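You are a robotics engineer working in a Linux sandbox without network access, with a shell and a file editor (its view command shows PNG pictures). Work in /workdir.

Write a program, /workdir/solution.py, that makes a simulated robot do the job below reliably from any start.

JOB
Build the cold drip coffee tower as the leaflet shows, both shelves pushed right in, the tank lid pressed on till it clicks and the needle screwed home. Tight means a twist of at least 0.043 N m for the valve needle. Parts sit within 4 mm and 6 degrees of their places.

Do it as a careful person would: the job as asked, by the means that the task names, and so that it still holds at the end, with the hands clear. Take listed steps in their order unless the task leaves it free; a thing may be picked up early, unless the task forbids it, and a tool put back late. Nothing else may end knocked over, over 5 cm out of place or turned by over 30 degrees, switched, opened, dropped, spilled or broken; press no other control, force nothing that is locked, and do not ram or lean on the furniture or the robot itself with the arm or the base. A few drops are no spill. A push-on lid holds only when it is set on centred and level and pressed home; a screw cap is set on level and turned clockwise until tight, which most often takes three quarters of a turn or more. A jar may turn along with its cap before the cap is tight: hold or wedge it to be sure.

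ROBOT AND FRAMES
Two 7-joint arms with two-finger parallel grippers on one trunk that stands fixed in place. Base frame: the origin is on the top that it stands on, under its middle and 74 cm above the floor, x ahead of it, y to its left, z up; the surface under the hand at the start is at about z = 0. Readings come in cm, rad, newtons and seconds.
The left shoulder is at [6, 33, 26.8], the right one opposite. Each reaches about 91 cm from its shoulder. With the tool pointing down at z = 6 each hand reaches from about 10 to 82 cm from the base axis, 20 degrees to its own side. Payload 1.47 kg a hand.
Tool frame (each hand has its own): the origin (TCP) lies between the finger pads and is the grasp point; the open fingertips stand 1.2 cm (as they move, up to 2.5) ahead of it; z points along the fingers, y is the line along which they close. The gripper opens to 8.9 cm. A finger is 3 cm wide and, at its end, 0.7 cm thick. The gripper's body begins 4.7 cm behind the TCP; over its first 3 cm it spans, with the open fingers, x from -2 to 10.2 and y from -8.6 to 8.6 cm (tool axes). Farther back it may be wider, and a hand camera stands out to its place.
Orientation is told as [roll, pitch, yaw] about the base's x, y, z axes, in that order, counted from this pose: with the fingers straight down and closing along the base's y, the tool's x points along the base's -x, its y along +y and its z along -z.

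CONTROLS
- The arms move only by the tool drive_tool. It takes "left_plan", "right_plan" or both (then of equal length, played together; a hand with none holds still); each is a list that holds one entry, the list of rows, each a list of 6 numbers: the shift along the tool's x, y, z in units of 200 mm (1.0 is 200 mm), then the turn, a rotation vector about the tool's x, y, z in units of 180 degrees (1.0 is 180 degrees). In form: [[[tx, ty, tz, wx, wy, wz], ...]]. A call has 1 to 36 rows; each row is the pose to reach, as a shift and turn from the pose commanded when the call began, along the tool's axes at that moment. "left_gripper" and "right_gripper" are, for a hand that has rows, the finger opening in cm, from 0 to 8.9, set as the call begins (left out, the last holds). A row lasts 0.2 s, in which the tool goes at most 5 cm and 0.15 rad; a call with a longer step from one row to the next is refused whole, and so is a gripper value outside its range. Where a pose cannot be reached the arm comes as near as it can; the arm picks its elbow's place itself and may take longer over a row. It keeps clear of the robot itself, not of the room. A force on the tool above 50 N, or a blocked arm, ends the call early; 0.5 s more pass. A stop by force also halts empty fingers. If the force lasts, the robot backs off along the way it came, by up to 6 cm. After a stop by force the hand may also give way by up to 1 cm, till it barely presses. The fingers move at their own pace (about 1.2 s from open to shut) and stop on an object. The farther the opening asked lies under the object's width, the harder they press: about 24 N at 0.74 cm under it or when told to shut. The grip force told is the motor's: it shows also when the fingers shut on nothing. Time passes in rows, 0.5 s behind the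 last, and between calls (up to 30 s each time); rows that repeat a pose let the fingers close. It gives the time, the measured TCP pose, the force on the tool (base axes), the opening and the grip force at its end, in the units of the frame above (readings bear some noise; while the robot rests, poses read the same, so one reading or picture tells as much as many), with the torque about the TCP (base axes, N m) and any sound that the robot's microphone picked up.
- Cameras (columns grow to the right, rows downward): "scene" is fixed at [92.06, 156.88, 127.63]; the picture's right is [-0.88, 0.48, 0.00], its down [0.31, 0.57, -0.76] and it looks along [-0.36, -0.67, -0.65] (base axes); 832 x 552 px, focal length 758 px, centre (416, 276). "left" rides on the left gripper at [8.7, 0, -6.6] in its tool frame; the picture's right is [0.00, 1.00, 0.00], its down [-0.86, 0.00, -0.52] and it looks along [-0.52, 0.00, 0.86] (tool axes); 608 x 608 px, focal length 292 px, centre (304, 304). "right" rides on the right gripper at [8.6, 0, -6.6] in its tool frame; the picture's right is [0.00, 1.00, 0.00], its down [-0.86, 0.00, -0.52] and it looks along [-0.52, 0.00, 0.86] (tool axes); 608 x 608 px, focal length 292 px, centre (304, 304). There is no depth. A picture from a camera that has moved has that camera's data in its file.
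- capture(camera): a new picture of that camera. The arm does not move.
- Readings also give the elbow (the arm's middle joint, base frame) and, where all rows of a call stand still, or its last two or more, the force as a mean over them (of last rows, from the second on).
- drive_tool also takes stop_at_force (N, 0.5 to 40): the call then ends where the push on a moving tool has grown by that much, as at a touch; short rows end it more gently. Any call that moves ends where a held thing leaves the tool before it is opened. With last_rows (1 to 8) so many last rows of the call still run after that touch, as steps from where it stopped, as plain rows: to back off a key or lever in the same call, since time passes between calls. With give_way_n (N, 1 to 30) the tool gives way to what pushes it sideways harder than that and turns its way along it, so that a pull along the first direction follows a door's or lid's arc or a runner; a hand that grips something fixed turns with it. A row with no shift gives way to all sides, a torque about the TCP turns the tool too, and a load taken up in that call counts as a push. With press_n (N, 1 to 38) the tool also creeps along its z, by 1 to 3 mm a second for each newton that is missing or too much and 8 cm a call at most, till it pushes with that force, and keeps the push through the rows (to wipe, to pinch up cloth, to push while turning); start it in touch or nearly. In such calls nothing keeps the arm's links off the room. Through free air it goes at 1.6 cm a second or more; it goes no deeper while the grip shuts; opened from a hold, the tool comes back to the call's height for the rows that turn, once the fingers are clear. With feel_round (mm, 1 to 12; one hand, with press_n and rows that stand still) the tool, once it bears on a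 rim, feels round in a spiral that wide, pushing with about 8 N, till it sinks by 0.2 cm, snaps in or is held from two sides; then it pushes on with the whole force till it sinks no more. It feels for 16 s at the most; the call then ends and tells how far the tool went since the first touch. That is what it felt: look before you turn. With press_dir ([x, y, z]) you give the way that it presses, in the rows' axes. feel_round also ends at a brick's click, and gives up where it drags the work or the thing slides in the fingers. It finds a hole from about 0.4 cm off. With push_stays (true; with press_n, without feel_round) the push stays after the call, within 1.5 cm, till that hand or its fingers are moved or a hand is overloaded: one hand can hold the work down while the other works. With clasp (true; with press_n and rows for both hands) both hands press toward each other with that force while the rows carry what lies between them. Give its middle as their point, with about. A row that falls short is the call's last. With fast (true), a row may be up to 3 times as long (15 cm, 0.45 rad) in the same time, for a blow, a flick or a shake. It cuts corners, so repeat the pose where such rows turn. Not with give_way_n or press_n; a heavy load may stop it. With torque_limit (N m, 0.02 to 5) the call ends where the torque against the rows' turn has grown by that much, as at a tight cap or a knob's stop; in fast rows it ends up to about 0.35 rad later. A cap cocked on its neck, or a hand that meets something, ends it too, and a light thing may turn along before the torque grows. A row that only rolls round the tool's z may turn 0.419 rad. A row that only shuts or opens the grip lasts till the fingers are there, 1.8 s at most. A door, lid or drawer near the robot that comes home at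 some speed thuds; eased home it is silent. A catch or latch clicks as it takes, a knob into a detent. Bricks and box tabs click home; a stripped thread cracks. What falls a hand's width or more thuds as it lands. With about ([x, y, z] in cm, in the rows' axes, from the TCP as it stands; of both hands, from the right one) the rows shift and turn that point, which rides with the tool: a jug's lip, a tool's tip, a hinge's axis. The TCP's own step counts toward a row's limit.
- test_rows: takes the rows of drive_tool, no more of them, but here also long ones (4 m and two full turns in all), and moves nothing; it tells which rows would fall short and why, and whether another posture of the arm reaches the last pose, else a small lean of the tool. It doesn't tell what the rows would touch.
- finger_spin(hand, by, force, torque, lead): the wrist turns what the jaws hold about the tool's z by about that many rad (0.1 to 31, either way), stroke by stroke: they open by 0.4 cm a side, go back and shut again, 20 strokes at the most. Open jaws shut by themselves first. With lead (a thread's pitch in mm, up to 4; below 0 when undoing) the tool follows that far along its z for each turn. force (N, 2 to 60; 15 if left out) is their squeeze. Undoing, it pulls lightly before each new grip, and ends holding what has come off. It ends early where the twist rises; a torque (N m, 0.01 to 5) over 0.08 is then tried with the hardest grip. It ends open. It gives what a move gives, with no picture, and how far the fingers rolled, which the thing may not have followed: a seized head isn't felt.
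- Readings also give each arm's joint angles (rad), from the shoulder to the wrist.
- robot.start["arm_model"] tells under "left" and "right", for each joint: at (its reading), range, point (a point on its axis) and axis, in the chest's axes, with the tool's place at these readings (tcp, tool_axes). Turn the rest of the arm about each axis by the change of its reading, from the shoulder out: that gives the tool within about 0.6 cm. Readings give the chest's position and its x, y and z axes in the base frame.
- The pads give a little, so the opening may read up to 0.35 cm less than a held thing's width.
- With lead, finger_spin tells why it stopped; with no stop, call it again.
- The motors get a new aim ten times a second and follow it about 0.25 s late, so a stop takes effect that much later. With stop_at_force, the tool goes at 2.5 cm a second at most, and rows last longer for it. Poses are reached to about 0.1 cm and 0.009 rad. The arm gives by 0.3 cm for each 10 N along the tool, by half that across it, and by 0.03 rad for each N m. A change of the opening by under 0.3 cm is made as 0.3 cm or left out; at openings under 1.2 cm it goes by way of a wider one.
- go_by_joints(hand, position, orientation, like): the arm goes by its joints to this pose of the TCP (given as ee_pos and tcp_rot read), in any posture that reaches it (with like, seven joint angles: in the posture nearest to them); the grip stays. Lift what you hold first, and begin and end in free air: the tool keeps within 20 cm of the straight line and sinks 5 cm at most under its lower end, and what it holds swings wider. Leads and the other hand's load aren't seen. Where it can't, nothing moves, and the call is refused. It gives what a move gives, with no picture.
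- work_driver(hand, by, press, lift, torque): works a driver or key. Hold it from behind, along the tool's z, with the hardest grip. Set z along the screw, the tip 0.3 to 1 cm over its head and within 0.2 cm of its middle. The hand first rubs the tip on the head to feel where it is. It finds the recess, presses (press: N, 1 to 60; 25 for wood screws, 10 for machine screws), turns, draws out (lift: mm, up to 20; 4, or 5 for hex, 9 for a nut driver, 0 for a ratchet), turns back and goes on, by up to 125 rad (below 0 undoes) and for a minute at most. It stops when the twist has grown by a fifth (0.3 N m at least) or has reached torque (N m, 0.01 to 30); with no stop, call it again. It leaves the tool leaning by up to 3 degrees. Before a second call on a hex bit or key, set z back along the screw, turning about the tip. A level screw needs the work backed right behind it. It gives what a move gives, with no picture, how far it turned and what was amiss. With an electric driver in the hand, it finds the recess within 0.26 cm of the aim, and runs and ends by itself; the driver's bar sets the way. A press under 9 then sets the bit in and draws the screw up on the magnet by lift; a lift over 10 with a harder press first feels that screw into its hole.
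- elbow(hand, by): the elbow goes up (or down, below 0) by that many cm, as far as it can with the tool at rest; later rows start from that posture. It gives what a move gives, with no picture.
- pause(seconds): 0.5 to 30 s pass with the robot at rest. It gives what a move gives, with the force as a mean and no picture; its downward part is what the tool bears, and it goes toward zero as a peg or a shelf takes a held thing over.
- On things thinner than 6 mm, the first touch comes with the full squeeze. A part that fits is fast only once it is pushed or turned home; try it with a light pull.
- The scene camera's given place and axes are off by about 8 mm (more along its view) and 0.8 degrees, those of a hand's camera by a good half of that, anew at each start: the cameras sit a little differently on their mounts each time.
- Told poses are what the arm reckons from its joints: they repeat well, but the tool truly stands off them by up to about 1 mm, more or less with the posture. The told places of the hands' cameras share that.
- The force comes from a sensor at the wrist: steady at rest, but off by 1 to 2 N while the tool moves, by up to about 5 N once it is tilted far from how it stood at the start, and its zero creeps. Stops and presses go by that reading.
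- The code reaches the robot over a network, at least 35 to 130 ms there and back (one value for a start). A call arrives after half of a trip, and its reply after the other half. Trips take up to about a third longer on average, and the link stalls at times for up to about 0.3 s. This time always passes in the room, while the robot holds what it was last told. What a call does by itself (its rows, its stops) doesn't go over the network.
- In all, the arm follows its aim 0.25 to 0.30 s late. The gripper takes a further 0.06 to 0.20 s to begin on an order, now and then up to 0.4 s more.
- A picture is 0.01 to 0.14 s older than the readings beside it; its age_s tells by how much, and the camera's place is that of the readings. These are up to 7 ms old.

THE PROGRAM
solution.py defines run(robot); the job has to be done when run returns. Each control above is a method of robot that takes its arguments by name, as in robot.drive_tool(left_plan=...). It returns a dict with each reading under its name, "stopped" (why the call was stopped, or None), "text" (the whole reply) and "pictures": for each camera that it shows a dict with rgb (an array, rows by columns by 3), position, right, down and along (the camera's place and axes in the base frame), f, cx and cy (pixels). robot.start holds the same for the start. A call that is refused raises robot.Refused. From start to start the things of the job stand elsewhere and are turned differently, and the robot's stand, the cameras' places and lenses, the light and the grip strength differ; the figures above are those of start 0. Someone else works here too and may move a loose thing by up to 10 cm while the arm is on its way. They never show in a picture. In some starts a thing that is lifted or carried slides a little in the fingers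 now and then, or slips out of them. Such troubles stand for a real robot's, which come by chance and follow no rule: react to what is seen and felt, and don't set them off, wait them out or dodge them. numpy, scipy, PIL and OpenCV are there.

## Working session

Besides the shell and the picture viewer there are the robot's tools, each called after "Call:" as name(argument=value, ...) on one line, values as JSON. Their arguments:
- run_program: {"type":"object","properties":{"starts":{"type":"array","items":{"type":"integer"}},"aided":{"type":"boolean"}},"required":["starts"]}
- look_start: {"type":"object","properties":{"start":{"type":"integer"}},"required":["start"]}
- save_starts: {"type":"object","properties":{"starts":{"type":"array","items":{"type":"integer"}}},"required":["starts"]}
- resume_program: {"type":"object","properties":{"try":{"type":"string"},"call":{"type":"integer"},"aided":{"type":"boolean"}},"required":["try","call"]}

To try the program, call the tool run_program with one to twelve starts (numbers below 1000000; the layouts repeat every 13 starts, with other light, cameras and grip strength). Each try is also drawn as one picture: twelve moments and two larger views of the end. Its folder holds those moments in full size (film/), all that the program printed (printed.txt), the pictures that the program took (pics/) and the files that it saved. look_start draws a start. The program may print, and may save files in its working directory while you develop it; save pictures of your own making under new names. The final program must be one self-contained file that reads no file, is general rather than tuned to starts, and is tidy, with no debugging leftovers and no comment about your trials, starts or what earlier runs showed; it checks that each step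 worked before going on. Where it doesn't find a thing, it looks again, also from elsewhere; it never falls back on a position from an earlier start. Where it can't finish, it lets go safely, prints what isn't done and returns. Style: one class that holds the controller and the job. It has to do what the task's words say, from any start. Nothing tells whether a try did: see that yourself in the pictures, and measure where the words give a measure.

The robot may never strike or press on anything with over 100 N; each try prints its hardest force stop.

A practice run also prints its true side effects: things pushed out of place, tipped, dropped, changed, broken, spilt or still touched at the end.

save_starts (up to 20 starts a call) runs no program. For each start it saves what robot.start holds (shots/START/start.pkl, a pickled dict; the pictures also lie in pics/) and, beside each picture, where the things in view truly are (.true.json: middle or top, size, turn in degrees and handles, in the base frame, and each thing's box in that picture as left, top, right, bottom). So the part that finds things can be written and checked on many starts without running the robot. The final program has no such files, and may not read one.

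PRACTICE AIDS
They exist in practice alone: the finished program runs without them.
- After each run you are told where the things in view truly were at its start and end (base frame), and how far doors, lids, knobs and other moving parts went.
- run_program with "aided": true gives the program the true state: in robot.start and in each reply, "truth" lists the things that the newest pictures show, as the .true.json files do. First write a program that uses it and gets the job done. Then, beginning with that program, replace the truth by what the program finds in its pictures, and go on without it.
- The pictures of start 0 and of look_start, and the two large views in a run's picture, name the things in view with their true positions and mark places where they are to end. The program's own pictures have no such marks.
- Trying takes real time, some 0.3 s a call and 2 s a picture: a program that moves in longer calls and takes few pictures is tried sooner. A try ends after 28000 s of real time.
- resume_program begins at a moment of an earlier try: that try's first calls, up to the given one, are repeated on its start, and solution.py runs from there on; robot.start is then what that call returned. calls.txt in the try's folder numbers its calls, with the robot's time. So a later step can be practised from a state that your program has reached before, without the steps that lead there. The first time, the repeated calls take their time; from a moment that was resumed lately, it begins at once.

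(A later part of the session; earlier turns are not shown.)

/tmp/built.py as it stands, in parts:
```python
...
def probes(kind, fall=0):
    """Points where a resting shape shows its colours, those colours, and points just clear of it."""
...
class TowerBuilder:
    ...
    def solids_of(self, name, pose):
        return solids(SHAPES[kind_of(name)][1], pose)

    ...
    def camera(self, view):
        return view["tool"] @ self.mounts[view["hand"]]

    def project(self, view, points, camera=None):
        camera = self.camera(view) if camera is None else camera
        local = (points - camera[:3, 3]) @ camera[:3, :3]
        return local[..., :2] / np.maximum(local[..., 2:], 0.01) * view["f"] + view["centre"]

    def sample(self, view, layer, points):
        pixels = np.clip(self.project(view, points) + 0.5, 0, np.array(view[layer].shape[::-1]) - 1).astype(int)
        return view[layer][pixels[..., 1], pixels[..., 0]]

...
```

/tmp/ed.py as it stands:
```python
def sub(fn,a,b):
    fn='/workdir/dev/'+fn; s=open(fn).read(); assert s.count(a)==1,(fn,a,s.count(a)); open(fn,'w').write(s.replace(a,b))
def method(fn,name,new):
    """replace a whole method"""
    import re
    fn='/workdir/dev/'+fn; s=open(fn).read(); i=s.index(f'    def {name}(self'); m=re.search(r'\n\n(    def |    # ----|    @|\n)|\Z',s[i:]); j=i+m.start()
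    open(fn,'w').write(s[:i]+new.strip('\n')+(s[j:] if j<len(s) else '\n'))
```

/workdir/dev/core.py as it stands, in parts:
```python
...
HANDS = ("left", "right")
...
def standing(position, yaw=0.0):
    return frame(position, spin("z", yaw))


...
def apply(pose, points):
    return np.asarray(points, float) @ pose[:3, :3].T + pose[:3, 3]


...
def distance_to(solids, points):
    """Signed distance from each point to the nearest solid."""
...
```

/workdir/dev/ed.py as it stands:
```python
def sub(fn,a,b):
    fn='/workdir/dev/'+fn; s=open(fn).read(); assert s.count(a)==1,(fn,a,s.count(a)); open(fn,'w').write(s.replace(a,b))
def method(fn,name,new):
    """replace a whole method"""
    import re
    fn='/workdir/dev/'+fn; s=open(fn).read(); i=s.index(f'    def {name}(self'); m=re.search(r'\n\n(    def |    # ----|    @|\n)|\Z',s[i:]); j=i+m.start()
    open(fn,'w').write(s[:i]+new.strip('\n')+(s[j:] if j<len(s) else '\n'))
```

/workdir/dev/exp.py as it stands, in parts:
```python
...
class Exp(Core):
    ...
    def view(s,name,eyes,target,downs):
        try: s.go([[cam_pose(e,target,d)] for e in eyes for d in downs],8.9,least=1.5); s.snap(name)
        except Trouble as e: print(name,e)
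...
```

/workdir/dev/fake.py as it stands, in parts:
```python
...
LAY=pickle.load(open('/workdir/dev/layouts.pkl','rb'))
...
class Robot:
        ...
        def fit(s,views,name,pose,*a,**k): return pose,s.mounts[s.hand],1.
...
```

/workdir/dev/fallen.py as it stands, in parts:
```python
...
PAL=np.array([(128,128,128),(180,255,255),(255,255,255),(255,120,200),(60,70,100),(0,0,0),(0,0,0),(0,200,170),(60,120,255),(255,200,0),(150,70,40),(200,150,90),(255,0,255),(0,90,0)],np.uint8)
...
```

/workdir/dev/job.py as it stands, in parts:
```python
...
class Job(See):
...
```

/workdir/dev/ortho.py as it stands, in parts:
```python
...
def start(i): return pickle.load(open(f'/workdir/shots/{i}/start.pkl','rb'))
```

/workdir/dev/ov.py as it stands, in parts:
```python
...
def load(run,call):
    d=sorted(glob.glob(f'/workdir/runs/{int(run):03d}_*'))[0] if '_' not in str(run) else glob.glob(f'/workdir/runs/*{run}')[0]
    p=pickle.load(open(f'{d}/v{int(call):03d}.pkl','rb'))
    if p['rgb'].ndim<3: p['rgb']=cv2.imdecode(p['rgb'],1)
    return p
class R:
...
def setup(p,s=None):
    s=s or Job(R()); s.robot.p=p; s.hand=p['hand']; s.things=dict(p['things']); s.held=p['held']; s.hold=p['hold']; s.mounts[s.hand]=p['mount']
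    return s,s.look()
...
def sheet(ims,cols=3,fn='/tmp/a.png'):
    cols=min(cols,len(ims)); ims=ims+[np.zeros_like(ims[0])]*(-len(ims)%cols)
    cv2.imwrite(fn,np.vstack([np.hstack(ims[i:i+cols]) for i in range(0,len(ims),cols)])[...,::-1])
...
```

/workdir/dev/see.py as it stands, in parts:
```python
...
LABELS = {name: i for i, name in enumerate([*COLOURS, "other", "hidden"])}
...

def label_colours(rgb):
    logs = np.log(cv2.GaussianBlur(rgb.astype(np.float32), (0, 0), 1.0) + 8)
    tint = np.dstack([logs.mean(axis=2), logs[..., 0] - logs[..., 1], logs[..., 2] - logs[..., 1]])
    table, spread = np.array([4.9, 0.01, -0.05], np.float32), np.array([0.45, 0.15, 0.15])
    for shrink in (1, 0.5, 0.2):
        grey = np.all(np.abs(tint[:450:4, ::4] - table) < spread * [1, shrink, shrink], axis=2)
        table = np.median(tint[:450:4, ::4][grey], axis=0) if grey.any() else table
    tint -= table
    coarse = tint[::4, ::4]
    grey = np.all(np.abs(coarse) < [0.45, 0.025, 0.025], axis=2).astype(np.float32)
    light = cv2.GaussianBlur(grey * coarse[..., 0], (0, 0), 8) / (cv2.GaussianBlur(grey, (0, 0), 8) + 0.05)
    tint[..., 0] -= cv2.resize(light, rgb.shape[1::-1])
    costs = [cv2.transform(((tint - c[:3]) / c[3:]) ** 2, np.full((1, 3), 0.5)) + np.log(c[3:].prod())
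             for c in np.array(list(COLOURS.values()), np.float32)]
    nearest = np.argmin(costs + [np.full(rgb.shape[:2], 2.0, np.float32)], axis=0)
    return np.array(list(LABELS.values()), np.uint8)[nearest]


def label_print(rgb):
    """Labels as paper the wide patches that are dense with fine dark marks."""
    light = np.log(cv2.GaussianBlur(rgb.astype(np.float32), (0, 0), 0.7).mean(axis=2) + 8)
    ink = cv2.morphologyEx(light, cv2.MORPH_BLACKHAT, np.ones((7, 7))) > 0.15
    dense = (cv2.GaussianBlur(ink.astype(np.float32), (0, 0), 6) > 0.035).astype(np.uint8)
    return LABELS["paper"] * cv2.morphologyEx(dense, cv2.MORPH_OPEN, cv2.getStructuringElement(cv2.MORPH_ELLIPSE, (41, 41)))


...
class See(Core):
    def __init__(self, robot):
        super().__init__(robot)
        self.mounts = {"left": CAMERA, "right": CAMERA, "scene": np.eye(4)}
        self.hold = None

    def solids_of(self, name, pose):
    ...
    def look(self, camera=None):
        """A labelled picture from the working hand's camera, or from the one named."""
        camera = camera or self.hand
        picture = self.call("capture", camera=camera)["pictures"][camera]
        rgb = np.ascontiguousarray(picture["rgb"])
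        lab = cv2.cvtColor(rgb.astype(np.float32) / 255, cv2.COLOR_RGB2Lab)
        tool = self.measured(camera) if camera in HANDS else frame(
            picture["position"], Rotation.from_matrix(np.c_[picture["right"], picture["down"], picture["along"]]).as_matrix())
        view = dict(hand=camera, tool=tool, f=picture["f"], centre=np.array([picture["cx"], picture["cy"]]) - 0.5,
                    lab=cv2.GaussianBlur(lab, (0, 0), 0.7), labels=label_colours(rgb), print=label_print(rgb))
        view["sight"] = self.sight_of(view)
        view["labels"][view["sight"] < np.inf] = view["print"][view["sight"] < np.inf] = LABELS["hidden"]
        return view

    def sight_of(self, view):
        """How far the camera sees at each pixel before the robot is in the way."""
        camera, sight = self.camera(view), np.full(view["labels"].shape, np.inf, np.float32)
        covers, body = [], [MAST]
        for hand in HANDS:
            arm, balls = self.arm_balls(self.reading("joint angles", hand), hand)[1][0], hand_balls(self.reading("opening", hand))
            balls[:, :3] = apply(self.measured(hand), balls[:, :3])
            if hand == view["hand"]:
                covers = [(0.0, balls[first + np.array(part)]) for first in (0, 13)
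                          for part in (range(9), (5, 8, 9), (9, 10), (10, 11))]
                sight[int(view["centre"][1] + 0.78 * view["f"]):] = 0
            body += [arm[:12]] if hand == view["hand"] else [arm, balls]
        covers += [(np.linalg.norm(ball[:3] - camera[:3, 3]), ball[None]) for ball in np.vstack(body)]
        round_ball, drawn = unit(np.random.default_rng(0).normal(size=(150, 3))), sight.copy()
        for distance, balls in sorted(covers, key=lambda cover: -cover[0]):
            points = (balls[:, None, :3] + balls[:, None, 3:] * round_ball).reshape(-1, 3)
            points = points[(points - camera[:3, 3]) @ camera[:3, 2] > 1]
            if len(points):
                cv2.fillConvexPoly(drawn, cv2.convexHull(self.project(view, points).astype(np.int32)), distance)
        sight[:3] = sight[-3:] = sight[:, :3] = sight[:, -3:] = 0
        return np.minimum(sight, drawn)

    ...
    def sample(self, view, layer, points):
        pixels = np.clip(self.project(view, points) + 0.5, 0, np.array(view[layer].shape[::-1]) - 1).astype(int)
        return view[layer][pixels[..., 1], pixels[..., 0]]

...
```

```bash
cd /workdir/runs; cut -c1-150 048_start56/log.txt | head -40; echo; grep -n "shelf\|stroke" 048_start57/log.txt | sed -n '/upper shelf/,$p' | cut -c1-200 | tail -75
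```

```text
#0 SLIPS {'basket': 'carry', 'glass': 'carry'}
#1 search leaflet 0.53 [40.11 64.03 13.60 y33.9 t59.6]
#8 search rack 0.27 [25.42 3.26 0.00 y28.6 t0.0]
#8 search base 0.10 [35.97 23.12 0.00 y75.5 t0.0]
#11 recognise base 0:0.57
#13 recognise base 0:0.31
#15 recognise base 0:0.76
#17 recognise base 0:0.59
#17 hunted base [36.65 22.38 0.00 y-105.2 t0.0]
#17    TRUE base [36.2, 22.2] z[0.0, 2.6] y-105.0 t0
#34 calibrated 0.99 [36.20 22.21 0.00 y-104.9 t0.0] [ 8.05  0.09 -6.15]
#36 search leaflet 0.64 [39.99 62.91 13.60 y33.8 t59.6]
#36 search rack 0.65 [25.59 2.42 0.00 y29.6 t0.0]
#36 search lower shelf 0.34 [13.24 -18.18 0.00 y-84.3 t0.0]
#36 search upper shelf 0.09 [9.24 -21.97 0.00 y172.4 t0.0]
#36 search carafe 0.11 [48.48 37.37 0.00 y0.0 t0.0]
#36 search collar 0.16 [56.21 68.42 0.00 y0.0 t0.0]
#36 search glass 0.43 [48.63 37.04 0.00 y0.0 t0.0]
#36 search basket 0.58 [51.55 28.06 0.00 y0.0 t0.0]
#36 search plate 0.58 [55.09 6.14 0.00 y0.0 t0.0]
#36 search nozzle 0.57 [72.67 40.06 0.00 y0.0 t0.0]
#36 search tank 0.53 [57.35 42.66 0.00 y0.0 t0.0]
#36 search lid 0.16 [34.74 63.31 0.00 y0.0 t0.0]
#36 search needle 0.55 [29.11 -9.07 0.21 y150.4 t81.9]
#36 search ring 0.26 [9.68 33.73 0.00 y0.0 t0.0]
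#38 recognise upper shelf 0:0.00
#40 recognise upper shelf 0:0.00
#42 recognise upper shelf 0:0.00
#44 recognise upper shelf 0:0.00
#46 recognise upper shelf 0:0.27
#49 recognise upper shelf 0:0.22
#51 recognise upper shelf 0:0.00
#53 recognise upper shelf 0:0.15
#55 recognise upper shelf 0:0.00
#58 recognise upper shelf 0:0.00
#62 recognise upper shelf 0:0.00
#65 recognise upper shelf 0:0.03
#70 recognise upper shelf 0:0.00
#74 recognise upper shelf 0:0.03
#78 recognise upper shelf 0:0.23

106:#188 refit lower shelf 0.89 [-0.   -0.03  0.  ] [36.85 19.53 10.60 y48.2 t0.0]
146:#270 SAVED upper shelf 485.70
147:#275 refit upper shelf 0.97 [ 0.02 -0.03  0.  ] [26.92 -12.26 0.00 y-133.2 t0.0]
148:#278 refit upper shelf 0.94 [ 0.02 -0.02  0.  ] [26.95 -12.28 0.00 y-133.2 t0.0]
149:#279 grip upper shelf 2.79 27.8 [-0.04  0.03  0.02]
150:#284    TRUE shelf [38.2, 18.4] z[10.6, 11.6] y48.0 t0 | shelf [44.9, 12.4] z[22.2, 23.2] y48.0 t0
151:#284 hold upper shelf 0.84 [-0.01 -0.   -0.  ] [-0.23 -0.04  0.14]
152:#284 hold upper shelf 0.86 [ 0.02  0.   -0.03] [-0.2   0.05  0.2 ]
154:#292    TRUE shelf [38.1, 18.5] z[10.6, 11.7] y48.0 t0 | shelf [38.0, 18.5] z[22.2, 23.3] y49.0 t0
155:#292 hold upper shelf 0.86 [-0.01 -0.   -0.  ] [ 0.08  0.   -0.25]
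156:#292 hold upper shelf 0.84 [ 0.    0.   -0.04] [ 0.08  0.24 -0.14]
159:#295 refit upper shelf 0.94 [-0.11  0.11 -0.02] [36.80 19.59 22.15 y48.1 t0.0]
160:#295    TRUE shelf [38.2, 18.5] z[10.6, 11.6] y48.0 t0 | shelf [38.1, 18.4] z[22.2, 23.2] y48.0 t0
169:#312 refit upper shelf 0.89 [ 0.12 -0.12  0.  ] [36.91 19.46 22.15 y48.1 t0.0]
229:#438 stroke False [0. 0. 0.] [-0.24  0.72  6.4 ] 0.00
230:#442 stroke False [-0.01  0.04  0.  ] [ 0.38 -0.87  5.9 ] 0.00
231:#446 stroke False [0.01 0.03 0.  ] [-0.1  -0.49  5.9 ] 0.02
232:#450 stroke False [0.   0.02 0.  ] [ 0.25 -0.58  5.9 ] 0.00
233:#454 stroke False [0.01 0.02 0.  ] [ 0.04 -0.5   5.9 ] 0.03
234:#458 stroke True [0.01 0.01 0.  ] [ 0.48  1.11 12.1 ] 0.02
235:#462 stroke False [0.03 0.07 0.  ] [-0.32  0.65  6.1 ] -0.01
236:#466 stroke False [0.02 0.11 0.  ] [-0.24 -0.48  6.2 ] 0.00
237:#470 stroke False [0.01 0.11 0.  ] [ 0.13 -0.15  6.  ] 0.01
238:#474 stroke False [0.02 0.12 0.  ] [-0.02 -0.42  5.4 ] 0.01
239:#478 stroke False [0.01 0.12 0.  ] [-0.17 -0.56  7.8 ] -0.01
240:#482 stroke False [0.01 0.11 0.  ] [ 0.16 -0.93  6.  ] 0.01
241:#486 stroke False [0.01 0.09 0.  ] [-0.19  0.51  6.2 ] 0.00
242:#490 stroke False [0.01 0.13 0.  ] [-0.32 -0.69  6.2 ] 0.02
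243:#494 stroke False [-0.01  0.12  0.  ] [-0.53  0.59  6.2 ] 0.03
244:#498 stroke True [-0.03  0.16  0.  ] [-0.14  0.01 11.5 ] 0.00
245:#502 stroke False [-0.03  0.17  0.  ] [-0.07 -1.41  5.6 ] 0.02
246:#506 stroke False [-0.04  0.13  0.  ] [-0.31 -0.55  5.9 ] -0.01
247:#510 stroke False [-0.05  0.13  0.  ] [-0.02 -0.42  5.3 ] 0.01
248:#514 stroke False [-0.05  0.13  0.  ] [ 0.25 -0.58  6.4 ] 0.01
249:#518 stroke False [-0.04  0.12  0.  ] [-0.2  -1.12  5.6 ] 0.03
250:#522 stroke True [-0.05  0.09  0.  ] [-0.44  1.09 13.5 ] 0.01
251:#526 stroke False [-0.06  0.15  0.  ] [-0.24 -0.48  5.6 ] 0.01
252:#530 stroke False [-0.07  0.15  0.  ] [-0.15 -1.48  4.  ] 0.00
253:#534 stroke False [-0.08  0.1   0.  ] [ 0.33 -1.72  5.6 ] 0.03
254:#538 stroke True [-0.07  0.05  0.  ] [ 0.08  0.21 12.1 ] 0.01
255:#542 stroke False [-0.06  0.07  0.  ] [ 0.25 -1.93  5.4 ] 0.02
256:#546 stroke False [-0.05  0.01  0.  ] [0.01 0.28 6.3 ] 0.02
257:#550 stroke False [-0.05  0.04  0.  ] [-0.24 -0.48  7.1 ] 0.05
258:#554 stroke True [-0.06  0.04  0.  ] [ 0.15  0.13 13.4 ] 0.06
259:#558 stroke True [-0.06  0.06  0.  ] [-0.15 -0.13 13.7 ] 0.06
261:#564 refit lower shelf 0.86 [ 0.03 -0.05 -0.  ] [36.88 19.48 10.60 y47.8 t0.0]
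262:#564 shelf lower shelf [-0.01 0.02 10.60 y-0.2 t0.0]
263:#564    TRUE base [37.0, 19.4] z[0.0, 2.6] y48.0 t0 | shelf [38.1, 18.4] z[10.6, 11.6] y48.0 t0 | shelf [38.2, 18.1] z[22.2, 23.2] y45.0 t0 | tank [36.9, 19.4] z[23.3, 30.4] y171.0 t0 | needle [37
264:#566 refit upper shelf 0.88 [ 0.04 -0.14  0.  ] [36.96 19.33 22.15 y45.4 t0.0]
265:#566 shelf upper shelf [-0.08 -0.14 22.15 y-2.7 t0.0]
266:#566    TRUE base [37.0, 19.4] z[0.0, 2.6] y48.0 t0 | shelf [38.1, 18.4] z[10.6, 11.6] y48.0 t0 | shelf [38.2, 18.1] z[22.2, 23.2] y45.0 t0 | tank [36.9, 19.4] z[23.3, 30.4] y171.0 t0 | needle [37
267:#572 refit upper shelf 0.85 [ 0.06  0.02 -0.  ] [37.02 19.34 22.15 y45.5 t0.0]
268:#572 shelf upper shelf [-0.02 -0.18 22.15 y-2.5 t0.0]
269:#572    TRUE base [37.0, 19.4] z[0.0, 2.6] y48.0 t0 | shelf [38.1, 18.4] z[10.6, 11.6] y48.0 t0 | shelf [38.2, 18.2] z[22.2, 23.2] y46.0 t0 | tank [37.1, 19.3] z[23.3, 30.4] y170.0 t0 | needle [37
270:#572 shelves: the upper shelf is not right in
271:#574 refit lower shelf 0.84 [-0.04  0.01 -0.  ] [36.84 19.50 10.60 y47.9 t0.0]
272:#574 shelf lower shelf [-0.03 0.06 10.60 y-0.2 t0.0]
273:#574    TRUE base [37.0, 19.4] z[0.0, 2.6] y48.0 t0 | shelf [38.1, 18.4] z[10.6, 11.6] y48.0 t0 | shelf [38.2, 18.2] z[22.2, 23.2] y46.0 t0 | tank [37.1, 19.3] z[23.3, 30.4] y170.0 t0 | needle [37
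274:#576 refit upper shelf 0.87 [-0.03  0.01  0.  ] [36.99 19.35 22.15 y45.5 t0.0]
275:#576 shelf upper shelf [-0.04 -0.15 22.15 y-2.6 t0.0]
276:#576    TRUE base [37.0, 19.4] z[0.0, 2.6] y48.0 t0 | shelf [38.1, 18.4] z[10.6, 11.6] y48.0 t0 | shelf [38.2, 18.2] z[22.2, 23.2] y46.0 t0 | tank [37.1, 19.3] z[23.3, 30.4] y170.0 t0 | needle [37
277:#582 refit upper shelf 0.87 [-0.03  0.01  0.  ] [36.96 19.36 22.15 y45.7 t0.0]
278:#582 shelf upper shelf [-0.05 -0.13 22.15 y-2.4 t0.0]
279:#582    TRUE base [37.0, 19.4] z[0.0, 2.6] y48.0 t0 | shelf [38.1, 18.4] z[10.6, 11.6] y48.0 t0 | shelf [38.2, 18.2] z[22.2, 23.2] y46.0 t0 | tank [37.0, 19.4] z[23.3, 30.4] y171.0 t0 | needle [37
280:#582 shelves: the upper shelf is not right in
281:#584 refit lower shelf 0.87 [-0.01  0.02 -0.  ] [36.82 19.52 10.60 y47.8 t0.0]
282:#584 shelf lower shelf [-0.02 0.08 10.60 y-0.3 t0.0]
283:#584    TRUE base [37.0, 19.4] z[0.0, 2.6] y48.0 t0 | shelf [38.1, 18.4] z[10.6, 11.6] y48.0 t0 | shelf [38.2, 18.2] z[22.2, 23.2] y46.0 t0 | tank [37.0, 19.4] z[23.3, 30.4] y171.0 t0 | needle [37
284:#586 refit upper shelf 0.85 [0.02 0.02 0.  ] [36.98 19.37 22.16 y45.6 t0.0]
285:#586 shelf upper shelf [-0.03 -0.13 22.16 y-2.4 t0.0]
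286:#586    TRUE base [37.0, 19.4] z[0.0, 2.6] y48.0 t0 | shelf [38.1, 18.4] z[10.6, 11.6] y48.0 t0 | shelf [38.2, 18.2] z[22.2, 23.2] y46.0 t0 | tank [37.0, 19.4] z[23.3, 30.4] y171.0 t0 | needle [37
287:#592 refit upper shelf 0.87 [ 0.01 -0.02 -0.  ] [37.00 19.35 22.16 y45.7 t0.0]
288:#592 shelf upper shelf [-0.03 -0.15 22.16 y-2.3 t0.0]
289:#592    TRUE base [37.0, 19.4] z[0.0, 2.6] y48.0 t0 | shelf [38.1, 18.4] z[10.6, 11.6] y48.0 t0 | shelf [38.2, 18.2] z[22.2, 23.2] y46.0 t0 | tank [37.0, 19.3] z[23.3, 30.4] y171.0 t0 | needle [37
290:#592 shelves: the upper shelf is not right in
```

```bash
cd /workdir/dev; cat ov.py | head -40; cat > /tmp/a.py <<'EOF'
import sys; sys.path.insert(0,'/workdir/dev')
from fallen import *
run=sys.argv[1]; ims=[]
for c in sys.argv[2:]:
    p=load(run,int(c)); s,v=setup(p); ims+=[cv2.resize(p['rgb'],(400,400),interpolation=cv2.INTER_AREA),cv2.resize(PAL[v['labels']],(400,400),interpolation=cv2.INTER_NEAREST)]
sheet(ims,4)
EOF
ls ../runs/048_start56/v0[0-3]*; python3 /tmp/a.py 048_start56 6 20 24 28 2>&1 | tail -3
```

```text
"""ov.py run call[:name,name[:zoom]] ... -> /tmp/a.png ; overlays of the program's own belief"""
import sys,glob; sys.path.insert(0,'/workdir/dev')
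from offline import *
from job import *
def load(run,call):
    d=sorted(glob.glob(f'/workdir/runs/{int(run):03d}_*'))[0] if '_' not in str(run) else glob.glob(f'/workdir/runs/*{run}')[0]
    p=pickle.load(open(f'{d}/v{int(call):03d}.pkl','rb'))
    if p['rgb'].ndim<3: p['rgb']=cv2.imdecode(p['rgb'],1)
    return p
class R:
    class Refused(Exception): pass
    def __init__(r): r.start=pickle.load(open('/workdir/shots/0/start.pkl','rb'))
    def capture(r,camera):
        p=r.p; T=p['tool']
        return {'pictures':{camera:p},camera+'_ee_pos':T[:3,3],camera+'_tcp_rot':Rotation.from_matrix(T[:3,:3]@TOOL_DOWN).as_euler('xyz'),camera+'_opening':p['opening'],camera+'_joint angles':p['q']}
def setup(p,s=None):
    s=s or Job(R()); s.robot.p=p; s.hand=p['hand']; s.things=dict(p['things']); s.held=p['held']; s.hold=p['hold']; s.mounts[s.hand]=p['mount']
    return s,s.look()
def crop(s,v,p,items,size=500,pad=14,dots=True):
    pts=[s.project(v,apply(T,s.visible_edges(v,n,T)[:,:3])) for n,T in items]
    allp=np.vstack(pts+[np.zeros((0,2))])
    if len(allp): c=(allp.min(0)+allp.max(0))/2; h=np.ptp(allp,axis=0).max()/2+pad
    else: c=np.array([304,304]); h=304
    z=size/2/h; M=np.array([[z,0,size/2-z*c[0]],[0,z,size/2-z*c[1]]])
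    im=cv2.warpAffine(np.ascontiguousarray(p['rgb']),M,(size,size),flags=cv2.INTER_CUBIC)
    if dots:
        for q,col in zip(pts,[(255,0,0),(0,255,0),(255,0,255),(0,255,255)]*4):
            for x,y in q@M[:,:2].T+M[:,2]: cv2.circle(im,(int(round(x*16)),int(round(y*16))),14,col,-1,cv2.LINE_AA,4)
    return im
def sheet(ims,cols=3,fn='/tmp/a.png'):
    cols=min(cols,len(ims)); ims=ims+[np.zeros_like(ims[0])]*(-len(ims)%cols)
    cv2.imwrite(fn,np.vstack([np.hstack(ims[i:i+cols]) for i in range(0,len(ims),cols)])[...,::-1])
if __name__=='__main__':
    ims=[]
    for a in sys.argv[2:]:
        c,*r=a.split(':'); p=load(sys.argv[1],c); s,v=setup(p); names=r[0].replace('_',' ').split(',') if r else []
        ims.append(crop(s,v,p,[(n,v['tool']@s.hold if n==s.held else s.things[n]) for n in names],dots=len(r)<2))
    sheet(ims)
../runs/048_start56/v005.pkl
../runs/048_start56/v008.pkl
../runs/048_start56/v011.pkl
../runs/048_start56/v013.pkl
../runs/048_start56/v015.pkl
../runs/048_start56/v017.pkl
../runs/048_start56/v021.pkl
../runs/048_start56/v023.pkl
../runs/048_start56/v025.pkl
../runs/048_start56/v030.pkl
../runs/048_start56/v032.pkl
../runs/048_start56/v034.pkl
../runs/048_start56/v036.pkl
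../runs/048_start56/v038.pkl
    p=pickle.load(open(f'{d}/v{int(call):03d}.pkl','rb'))
                  ~~~~^^^^^^^^^^^^^^^^^^^^^^^^^^^^^^^^^^
FileNotFoundError: [Errno 2] No such file or directory: '/workdir/runs/048_start56/v006.pkl'
```

```bash
cd /workdir/dev; python3 /tmp/a.py 048_start56 5 21 25 32 2>&1 | tail -3
```

```text
(no output)
```

View /tmp/a.png

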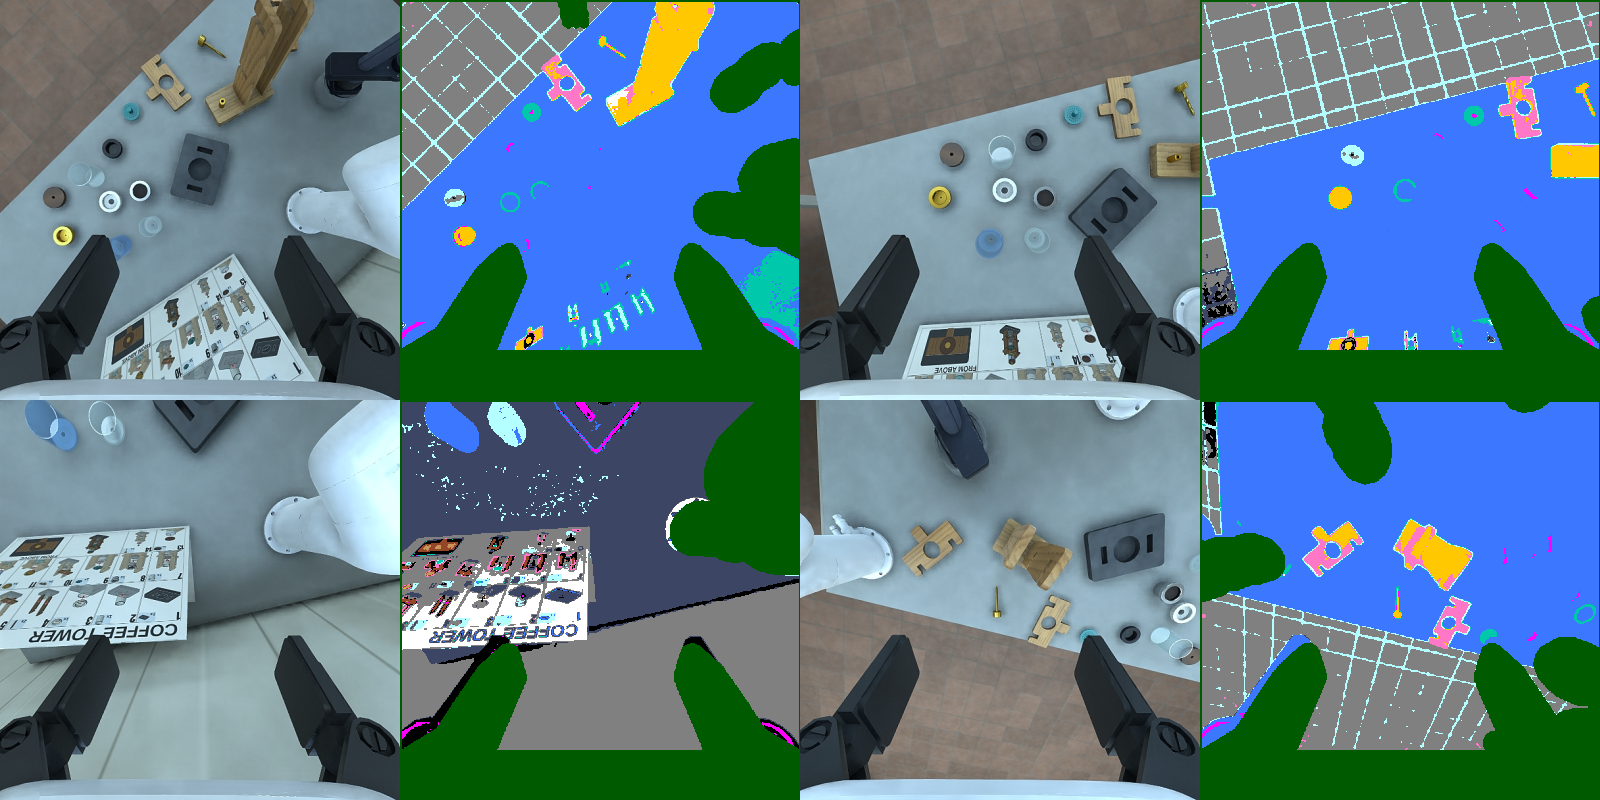

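```bash
cd /workdir/dev; cat > /tmp/b.py <<'EOF'
import sys; sys.path.insert(0,'/workdir/dev')
from surv import *
def tint(rgb):
    logs = np.log(cv2.GaussianBlur(rgb.astype(np.float32), (0, 0), 1.0) + 8)
    return np.dstack([logs.mean(axis=2), logs[..., 0] - logs[..., 1], logs[..., 2] - logs[..., 1]])
for d in sorted(glob.glob('/workdir/runs/048*'))+sorted(glob.glob('/workdir/runs/044*'))[:5]:
    run=os.path.basename(d); st=int(run.split('start')[1]); L=LAY[st%13]
    pts=np.array([p[:2,3] for k,p in L.items() if k!='leaflet']+[(6,33),(6,-33)]); eq=ConvexHull(pts).equations
    g=np.mgrid[-20:90:.7,-80:80:.7,0:1].reshape(3,-1).T; g=g[(g[:,:2]@eq[:,:2].T+eq[:,2]).max(1)<0]
    rows=[]; s=Job(R())
    for f in sorted(glob.glob(d+'/v*.pkl'))[::3]:
        p=load(run,f[-7:-4]); s,v=setup(p,s); v['t']=tint(p['rgb'])
        eye=s.camera(v)[:3,3]; ok=s.sample(v,'sight',g)==np.inf; gg=g[ok]
        if len(gg)<100: continue
        rays=np.linspace(gg,eye,40); sol=[x for k,P in (p['things'] if len(p['things'])>10 else L).items() for x in s.solids_of(k,P)]
        gg=gg[distance_to(sol,rays).min(0)>1]
        if len(gg)<60 or p['hand']!='left' and st%13!=6: continue
        px=s.project(v,gg).astype(int); rows.append(np.median(v['t'][px[:,1],px[:,0]],0))
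    rows=np.array(rows); np.set_printoptions(precision=3); print(run,len(rows),np.median(rows,0),'min',rows.min(0)-np.median(rows,0),'max',rows.max(0)-np.median(rows,0))
EOF
python3 /tmp/b.py
```

```text
048_start51 49 [ 4.802  0.014 -0.067] min [-0.146 -0.003 -0.006] max [0.153 0.004 0.006]
048_start52 8 [ 4.947 -0.032 -0.036] min [-0.092 -0.001 -0.004] max [0.079 0.003 0.003]
048_start53 27 [ 5.016 -0.001 -0.033] min [-0.209 -0.007 -0.005] max [0.151 0.002 0.005]
048_start54 38 [ 5.011 -0.019 -0.048] min [-0.128 -0.006 -0.005] max [0.106 0.005 0.004]
048_start55 35 [ 4.565  0.005 -0.058] min [-0.162 -0.003 -0.011] max [0.106 0.009 0.006]
048_start56 9 [ 5.029 -0.18   0.078] min [-0.093 -0.002 -0.001] max [0.048 0.001 0.003]
048_start57 30 [ 4.91   0.026 -0.042] min [-0.199 -0.003 -0.009] max [0.101 0.007 0.004]
048_start59 28 [ 4.832  0.017 -0.031] min [-0.182 -0.008 -0.004] max [0.101 0.003 0.006]
044_start26 26 [ 5.111  0.09  -0.099] min [-0.106 -0.007 -0.009] max [0.11  0.006 0.009]
044_start27 28 [ 4.998 -0.018 -0.011] min [-0.167 -0.007 -0.006] max [0.1   0.003 0.004]
044_start30 75 [ 4.859  0.014 -0.056] min [-0.26  -0.003 -0.005] max [0.142 0.004 0.007]
044_start33 6 [ 5.039 -0.023  0.023] min [-0.06  -0.001 -0.002] max [0.041 0.001 0.001]
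044_start34 26 [ 5.02   0.069 -0.101] min [-0.11  -0.003 -0.005] max [0.169 0.003 0.003]
```

```bash
cd /workdir/dev; cat > /tmp/e.py <<'EOF'
import sys; sys.path.insert(0,'/workdir/dev')
from ed import *
s=open('/workdir/dev/see.py').read()
i=s.index('def label_colours(rgb):'); j=s.index('    coarse = tint[::4, ::4]')
s=s[:i]+'''def tint_of(rgb):
    logs = np.log(cv2.GaussianBlur(rgb.astype(np.float32), (0, 0), 1.0) + 8)
    return np.dstack([logs.mean(axis=2), logs[..., 0] - logs[..., 1], logs[..., 2] - logs[..., 1]])


def label_colours(tint, table):
    """Names the colour of each pixel, given about how the table top shows in this camera."""
    grey = np.all(np.abs(tint[:450:4, ::4] - table) < (0.35, 0.018, 0.018), axis=2)
    tint = tint - (np.median(tint[:450:4, ::4][grey], axis=0) if grey.sum() > 500 else table)
'''+s[j:]
s=s.replace('tint[..., 0] -= cv2.resize(light, rgb.shape[1::-1])','tint[..., 0] -= cv2.resize(light, tint.shape[1::-1])').replace('np.full(rgb.shape[:2], 2.0, np.float32)','np.full(tint.shape[:2], 2.0, np.float32)')
open('/workdir/dev/see.py','w').write(s)
sub('see.py','''lab=cv2.GaussianBlur(lab, (0, 0), 0.7), labels=label_colours(rgb), print=label_print(rgb))
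        view["sight"] = self.sight_of(view)
''','''lab=cv2.GaussianBlur(lab, (0, 0), 0.7), tint=tint_of(rgb), print=label_print(rgb))
        view["sight"] = self.sight_of(view)
        if camera not in self.table_tints:
            self.table_tints[camera] = self.table_tint(view)
        view["labels"] = label_colours(view.pop("tint"), self.table_tints[camera])
''')
sub('see.py','''    def sight_of(self, view):''','''    def table_tint(self, view):
        """The commonest colour between the arms' feet and the hands' first places, which is the table top's."""
        corners = [chain["points"][0] for chain in self.chains.values()] + [self.robot.start[f"{hand}_ee_pos"] for hand in HANDS]
        spots = self.rng.dirichlet(np.full(4, 0.6), 1500) @ corners * [1, 1, 0]
        tints = self.sample(view, "tint", spots[self.sample(view, "sight", spots) == np.inf])
        alike = np.all(np.abs(tints[:, None] - tints) < (0.2, 0.012, 0.012), axis=2)
        return np.median(tints[alike[alike.sum(axis=1).argmax()]], axis=0)

    def sight_of(self, view):''')
sub('see.py','''np.full(view["labels"].shape, np.inf, np.float32)''','''np.full(view["lab"].shape[:2], np.inf, np.float32)''')
sub('see.py','''np.array(view[layer].shape[::-1]) - 1''','''np.array(view[layer].shape[1::-1]) - 1''')
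sub('see.py','''        self.hold = None
''','''        self.table_tints = {}
        self.hold = None
''')
sub('ov.py','''    s=s or Job(R()); s.robot.p=p;''','''    s=s or Job(R()); s.robot.p=p
    if p['hand'] not in s.table_tints and 'run' in p: s.table_tints.update(tints_of(p['run']))
    pass;''')
sub('ov.py','''    return p
class R:''','''    p['run']=d
    return p
@lru_cache(None)
def tints_of(d):
    s=Job(R()); st=int(d.split('start')[1])%13; s.robot.start=pickle.load(open(f'/workdir/shots/{st}/start.pkl','rb'))
    for f in sorted(glob.glob(d+'/v*.pkl'))[:2]:
        p=load(d.split('/')[-1],f[-7:-4]); del p['run']; setup(p,s)
    return s.table_tints
class R:''')
EOF
python3 /tmp/e.py; python3 /tmp/a.py 048_start56 5 21 25 32 2>&1 | tail -3; cat > /tmp/c.py <<'EOF'
import sys; sys.path.insert(0,'/workdir/dev')
from surv import *
np.set_printoptions(precision=3)
for d in sorted(glob.glob('/workdir/runs/048*'))+sorted(glob.glob('/workdir/runs/044*'))[:5]: print(d[-7:],tints_of(d))
EOF
python3 /tmp/c.py | sed 's/array//g; s/, dtype=float32//g'
```

```text
start51 {'left': ([ 4.787,  0.017, -0.067]), 'right': ([ 4.733,  0.063, -0.084])}
start52 {'left': ([ 4.92 , -0.032, -0.041]), 'right': ([ 4.929,  0.008, -0.084])}
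start53 {'left': ([ 4.956,  0.001, -0.034]), 'right': ([ 4.947,  0.015, -0.061])}
start54 {'left': ([ 4.935, -0.019, -0.052]), 'right': ([ 5.053, -0.014, -0.037])}
start55 {'left': ([ 4.452,  0.008, -0.059]), 'right': ([ 4.824,  0.005, -0.054])}
start56 {'left': ([ 4.865, -0.184,  0.077]), 'right': ([ 4.777, -0.037, -0.014])}
start57 {'left': ([ 4.786,  0.027, -0.046]), 'right': ([ 4.919,  0.008, -0.071])}
start59 {'left': ([ 4.765,  0.016, -0.031]), 'right': ([ 4.806,  0.031, -0.058])}
start26 {'left': ([ 5.104,  0.09 , -0.102]), 'right': ([ 4.963,  0.015, -0.05 ])}
start27 {'left': ([ 4.926, -0.017, -0.012]), 'right': ([ 4.793, -0.001, -0.02 ])}
start30 {'left': ([ 4.839,  0.014, -0.058]), 'right': ([ 4.905, -0.018, -0.044])}
start33 {'left': ([ 4.998, -0.024,  0.024]), 'right': ([ 4.958, -0.081,  0.04 ])}
start34 {'left': ([ 4.971,  0.069, -0.101]), 'right': ([ 5.023,  0.02 , -0.081])}
```

View /tmp/a.png

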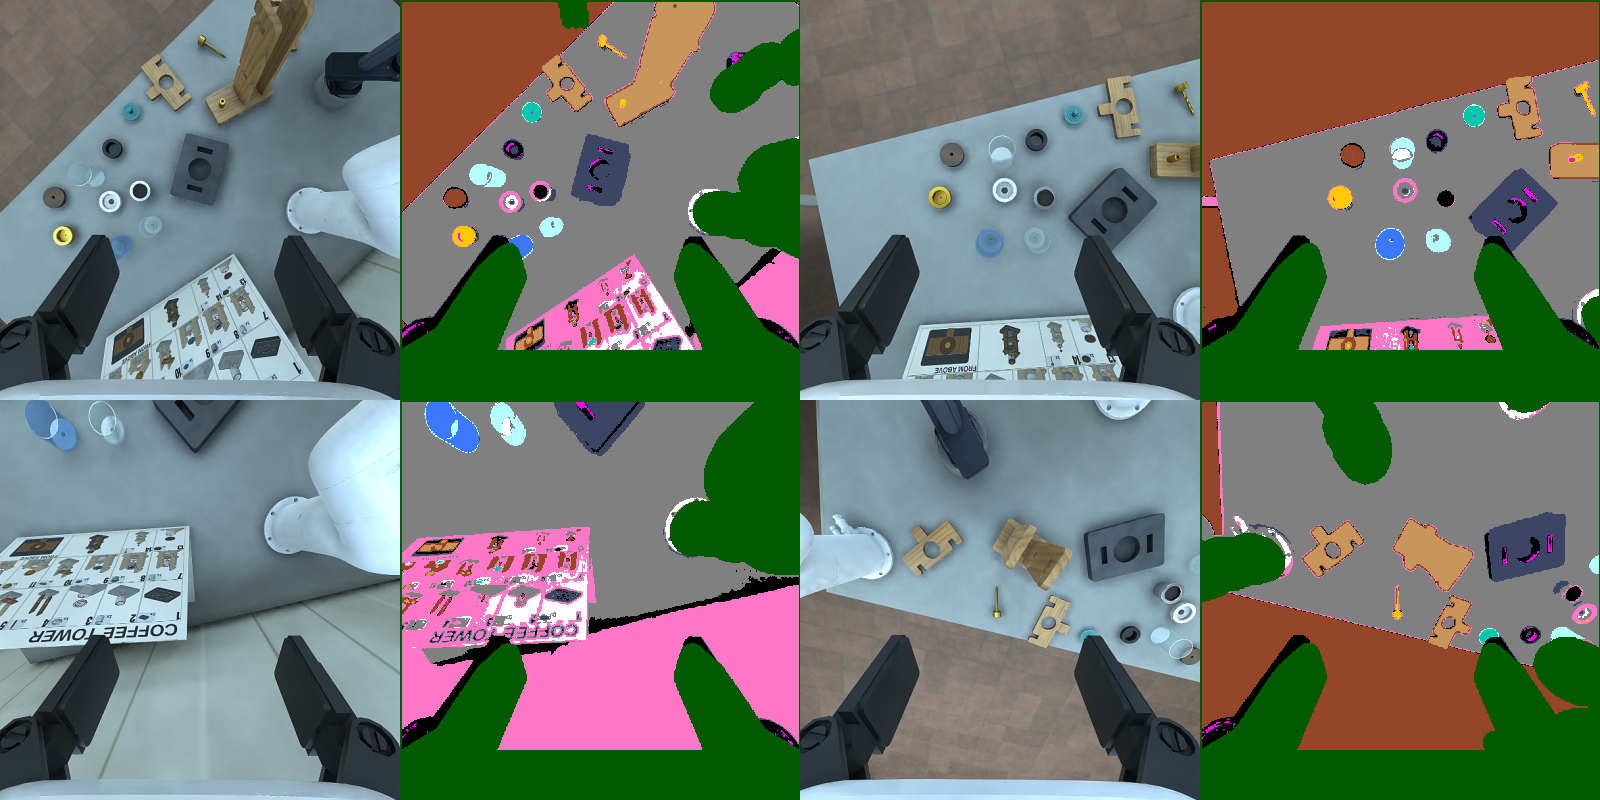

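```bash
cd /workdir/dev; cat > /tmp/c.py <<'EOF'
import sys; sys.path.insert(0,'/workdir/dev')
from surv import *
np.set_printoptions(precision=3)
for d in sorted(glob.glob('/workdir/runs/048*'))+sorted(glob.glob('/workdir/runs/044*'))[:5]:
    run=os.path.basename(d); st=int(run.split('start')[1])%13; L=LAY[st]; rows=[]; rg=[]
    for f in sorted(glob.glob(d+'/v*.pkl'))[2:10]:
        p=load(run,f[-7:-4]); s,v=setup(p); v['t']=tint_of(p['rgb']); v['rgb']=p['rgb']
        t=[t for t in p['truth'] if 'ring' in t['name']]
        if not t or np.abs(p['mount']-CAMERA).max()<1e-6 and 0: continue
        pose,_,found=s.fit([v],'ring',standing((*t[0]['centre'][:2],0)),ON_TABLE,1.0)
        if found<.6: continue
        pts=apply(pose,probes('ring')[0]); rows.append(np.median(s.sample(v,'t',pts),0)-s.table_tints[p['hand']]); rg.append(np.median(s.sample(v,'rgb',pts),0))
    print(run,s.table_tints[p['hand']],len(rows),np.median(rows,0),np.median(rg,0))
EOF
python3 /tmp/c.py
```

```text
048_start51 [ 4.787  0.017 -0.067] 7 [0.521 0.005 0.004] [206. 201. 186.]
048_start52 [ 4.92  -0.032 -0.041] 6 [0.498 0.014 0.012] [218.25 222.5  216.  ]
048_start53 [ 4.956  0.001 -0.034] 6 [0.548 0.008 0.012] [249.25 245.   240.  ]
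048_start54 [ 4.935 -0.019 -0.052] 6 [0.582 0.018 0.014] [250.  250.  238.5]
048_start55 [ 4.452  0.008 -0.059] 5 [0.593 0.007 0.007] [152. 149. 142.]
048_start56 [ 4.865 -0.184  0.077] 3 [ 0.649  0.042 -0.071] [215. 252. 254.]
048_start57 [ 4.786  0.027 -0.046] 8 [0.61  0.009 0.007] [227. 218. 209.]
048_start59 [ 4.765  0.016 -0.031] 8 [ 0.646  0.014 -0.003] [224. 216. 207.]
044_start26 [ 5.104  0.09  -0.102] 6 [ 0.42  -0.074  0.015] [255.   253.25 230.5 ]
044_start27 [ 4.926 -0.017 -0.012] 4 [0.58  0.006 0.015] [240.25 242.   245.  ]
044_start30 [ 4.839  0.014 -0.058] 5 [0.49  0.01  0.004] [211.  206.5 196. ]
044_start33 [ 4.998 -0.024  0.024] 4 [ 0.548  0.02  -0.015] [247.5 248.  249.5]
044_start34 [ 4.971  0.069 -0.101] 7 [ 0.53  -0.022  0.024] [255. 244. 223.]
```

```bash
cd /workdir/dev; cat > /tmp/e.py <<'EOF'
import sys; sys.path.insert(0,'/workdir/dev')
from ed import *
sub('see.py','def label_colours(tint, table):','def label_colours(rgb, table):')
sub('see.py','''    grey = np.all(np.abs(tint[:450:4, ::4] - table) < (0.35, 0.018, 0.018), axis=2)
    tint = tint - (np.median(tint[:450:4, ::4][grey], axis=0) if grey.sum() > 500 else table)
    coarse = tint[::4, ::4]
''','''    tint = tint_of(rgb)
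    coarse = tint[::4, ::4]
    grey = np.all(np.abs(coarse - table) < (0.35, 0.018, 0.018), axis=2)
    tint -= np.median(coarse[grey], axis=0) if grey.sum() > 2000 else table
''')
sub('see.py','''    return np.array(list(LABELS.values()), np.uint8)[nearest]
''','''    nearest[(rgb.max(axis=2) > 246) & (rgb.min(axis=2) > 180)] = LABELS["white"]
    return np.array(list(LABELS.values()), np.uint8)[nearest]
''')
sub('see.py','tint=tint_of(rgb), print','rgb=rgb, print')
sub('see.py','label_colours(view.pop("tint"), self','label_colours(rgb, self')
sub('see.py','tints = self.sample(view, "tint", spots[','tints = self.sample({**view, "tint": tint_of(view["rgb"])}, "tint", spots[')
EOF
python3 /tmp/e.py; grep -n "" ../runs/048_start54/log.txt | sed -n '/INJECT tank/,$p' | cut -d: -f2- | cut -c1-170 | head -60; echo; grep -B8 -A3 "in its way\|lower shelf: it" ../runs/048_start54/log.txt | cut -c1-170
```

```text
#378 INJECT tank [42.07 31.36 27.28 y-61.2 t2.0]
#379 !! drive_tool heard: thud
#379 tank: it slipped out of the fingers
#380 !! go_by_joints heard: crash
#381 berth tank 0.75 [np.float64(0.0)]
#381 hunted tank [30.37 19.93 23.32 y0.0 t0.0]
#381    TRUE tank [1558.8, -261.7] z[-6077.7, -6067.7] y-25.0 t59
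#382 refit tank 0.87 [ 0.02 -0.04 -0.01] [30.39 19.89 23.32 y0.0 t0.0]
#382    TRUE tank [1558.8, -261.7] z[-6077.7, -6067.7] y-25.0 t59
#382 SAVED lid 658.80
#385 refit lid 0.91 [-0.08  0.01  0.  ] [52.81 65.91 0.00 y0.0 t0.0]
#388 refit lid 0.83 [-0.02 -0.01  0.  ] [52.79 65.90 0.00 y0.0 t0.0]
#389 grip lid 5.69 22.8 [0.05 0.02 0.02]
#393 CALL go_by_joints it slipped out of the fingers
#393    from [ 0.21 -0.11 -0.22  1.95 -0.16  1.27 -2.04] to [ 1.11 -0.68 -0.52  2.15 -0.31  1.6  -1.9 ]
#393 lid: it slipped out of the fingers
#395 berth lid 0.00 [np.float64(0.0)]
#395 recognise lid 0:0.93 90:0.34 180:0.69
#397 recognise lid 0:0.62 90:0.28 180:0.68
#397 hunted lid [45.64 38.09 0.00 y0.0 t0.0]
#397    TRUE lid [45.7, 38.1] z[0.0, 1.6] y66.0 t180
#400 refit lid 0.47 [0.23 0.   0.  ] [45.88 38.10 0.00 y0.0 t0.0]
#403 refit lid 0.32 [0.03 0.27 0.  ] [45.90 38.36 0.00 y0.0 t0.0]
#405 grip lid 5.09 22.6 [-0.03 -0.29  0.08]
#405 missed lid [-0.03 -0.29  0.08] 5.09
#409 berth lid 0.00 [np.float64(0.0)]
#409 recognise lid 0:0.77 90:0.34 180:0.71
#411 recognise lid 0:0.74 90:0.30 180:0.76
#411 hunted lid [45.79 38.12 0.00 y0.0 t0.0]
#411    TRUE lid [45.8, 38.2] z[0.0, 1.6] y65.0 t180
#414 refit lid 0.49 [-0.15  0.14  0.  ] [45.64 38.26 0.00 y0.0 t0.0]
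#417 refit lid 0.32 [-0.21 -0.05  0.  ] [45.43 38.21 0.00 y0.0 t0.0]
#419 grip lid 5.04 22.5 [ 0.2   0.09 -0.03]
#419 missed lid [ 0.2   0.09 -0.03] 5.04
#423 berth lid 0.00 [np.float64(0.0)]
#423 recognise lid 0:0.87 90:0.33 180:0.69
#425 recognise lid 0:0.74 90:0.27 180:0.72
#425 hunted lid [45.79 38.06 0.00 y0.0 t0.0]
#428 refit lid 0.49 [-0.03  0.28  0.  ] [45.76 38.34 0.00 y0.0 t0.0]
#431 refit lid 0.36 [0.05 0.12 0.  ] [45.81 38.46 0.00 y0.0 t0.0]
#432 grip lid 5.64 20.9 [-0.06 -0.09  0.  ]
#434 CALL drive_tool it slipped out of the fingers
#434    from [-0.08  0.1  -0.05  2.5   0.01  0.55  1.43] to 0
#434 lid: it slipped out of the fingers
#436 berth lid 0.00 [np.float64(0.0)]
#436 recognise lid 0:0.91 90:0.40 180:0.74
#438 recognise lid 0:0.77 90:0.29 180:0.77
#438 hunted lid [43.89 38.32 0.00 y0.0 t0.0]
#441 refit lid 0.49 [-0.19  0.05  0.  ] [43.70 38.37 0.00 y0.0 t0.0]
#444 refit lid 0.34 [-0.23  0.    0.  ] [43.47 38.37 0.00 y0.0 t0.0]
#446 grip lid 5.09 22.3 [ 0.22 -0.01  0.01]
#446 missed lid [ 0.22 -0.01  0.01] 5.09
#450 berth lid 0.00 [np.float64(0.0)]
#450 recognise lid 0:0.78 90:0.35 180:0.74
#452 recognise lid 0:0.69 90:0.29 180:0.73
#452 hunted lid [43.88 38.24 0.00 y0.0 t0.0]
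#452    TRUE lid [43.9, 38.3] z[0.0, 1.6] y63.0 t180
#455 refit lid 0.49 [-0.03  0.24  0.  ] [43.85 38.48 0.00 y0.0 t0.0]
#458 refit lid 0.33 [0.1 0.1 0. ] [43.95 38.59 0.00 y0.0 t0.0]
#459 grip lid 5.69 21.9 [-0.04 -0.1   0.  ]

#45 refit carafe 0.79 [-0.08  0.    0.  ] [39.10 75.43 0.00 y0.0 t0.0]
#48 refit carafe 0.59 [-0.06 -0.07  0.  ] [39.04 75.36 0.00 y0.0 t0.0]
#49 grip carafe 5.69 22.3 [0.08 0.02 0.04]
#54    TRUE carafe [33.8, 15.0] z[4.4, 11.7] y20.0 t1
#54 hold carafe 0.23 [ 0.14  0.03 -0.  ] [-0.18  0.    0.01]
#54 hold carafe 0.45 [ 0.31 -0.02  0.47] [ 0.14 -2.84  0.  ]
#54    belief [33.76 15.00 5.11 y-58.5 t2.7]
#54 refit base 0.97 [0.   0.01 0.  ] [30.60 20.07 0.00 y2.0 t0.0]
#57 carafe: something is in its way
#61    TRUE carafe [33.9, 14.9] z[4.9, 12.3] y21.0 t2
#61 hold carafe 0.44 [ 0.01 -0.01  0.  ] [-0.    0.02 -0.01]
#61 hold carafe 0.64 [-0.27 -0.01  0.42] [-0.07  1.23 -0.01]
--
#142 refit second upright 0.86 [-0.11  0.1   0.22] [25.24 19.93 1.12 y1.4 t0.0]
#142    TRUE upright [25.4, 20.0] z[0.9, 25.4] y2.0 t0 | upright [35.8, 20.3] z[0.9, 25.4] y2.0 t0
#142 SAVED lower shelf 270.20
#146 refit lower shelf 0.97 [ 0.02 -0.    0.  ] [49.42 18.84 0.00 y8.2 t0.0]
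#149 refit lower shelf 0.88 [0.01 0.14 0.  ] [49.43 18.98 0.00 y8.0 t0.0]
#150 grip lower shelf 2.81 22.4 [-0.02 -0.12  0.06]
#151 CALL drive_tool it slipped out of the fingers
#151    from [ 0.63  0.41 -0.19  2.14 -0.01  0.66 -0.96] to 0
#151 lower shelf: it slipped out of the fingers
#154 berth lower shelf 0.29 [np.float64(0.5208333333333334)]
#154 recognise lower shelf 0:0.89
#156 recognise lower shelf 0:0.92
--
#187 hold lower shelf 0.91 [-0.07 -0.01 -0.03] [0.24 2.12 0.14]
#187    belief [30.58 19.58 10.72 y1.6 t2.3]
#187 slid 0.16 [ 0.01 -0.43 10.72] [ 0.01  0.2  -2.1 ]
#191    TRUE shelf [30.6, 17.8] z[10.5, 11.7] y3.0 t1 | shelf [51.4, -6.6] z[0.0, 1.0] y118.0 t0
#191 hold lower shelf 0.48 [-0.06  0.   -0.  ] [-0.14 -0.02  0.02]
#191 hold lower shelf 0.88 [0.01 0.02 0.01] [-0.42 -1.05 -0.25]
#191    belief [30.53 19.45 10.66 y2.5 t0.8]
#191 slid -0.16 [-0.04 -0.56 10.66] [0.33 0.79 0.2 ]
#192 lower shelf: it sticks in the slots
#201 refit lower shelf 0.98 [-0.02 -0.11  0.  ] [51.53 9.40 0.00 y-0.1 t0.0]
#204 refit lower shelf 0.84 [0.06 0.07 0.  ] [51.59 9.47 0.00 y-0.2 t0.0]
#205 grip lower shelf 2.81 23.5 [-0.02 -0.07 -0.02]
```

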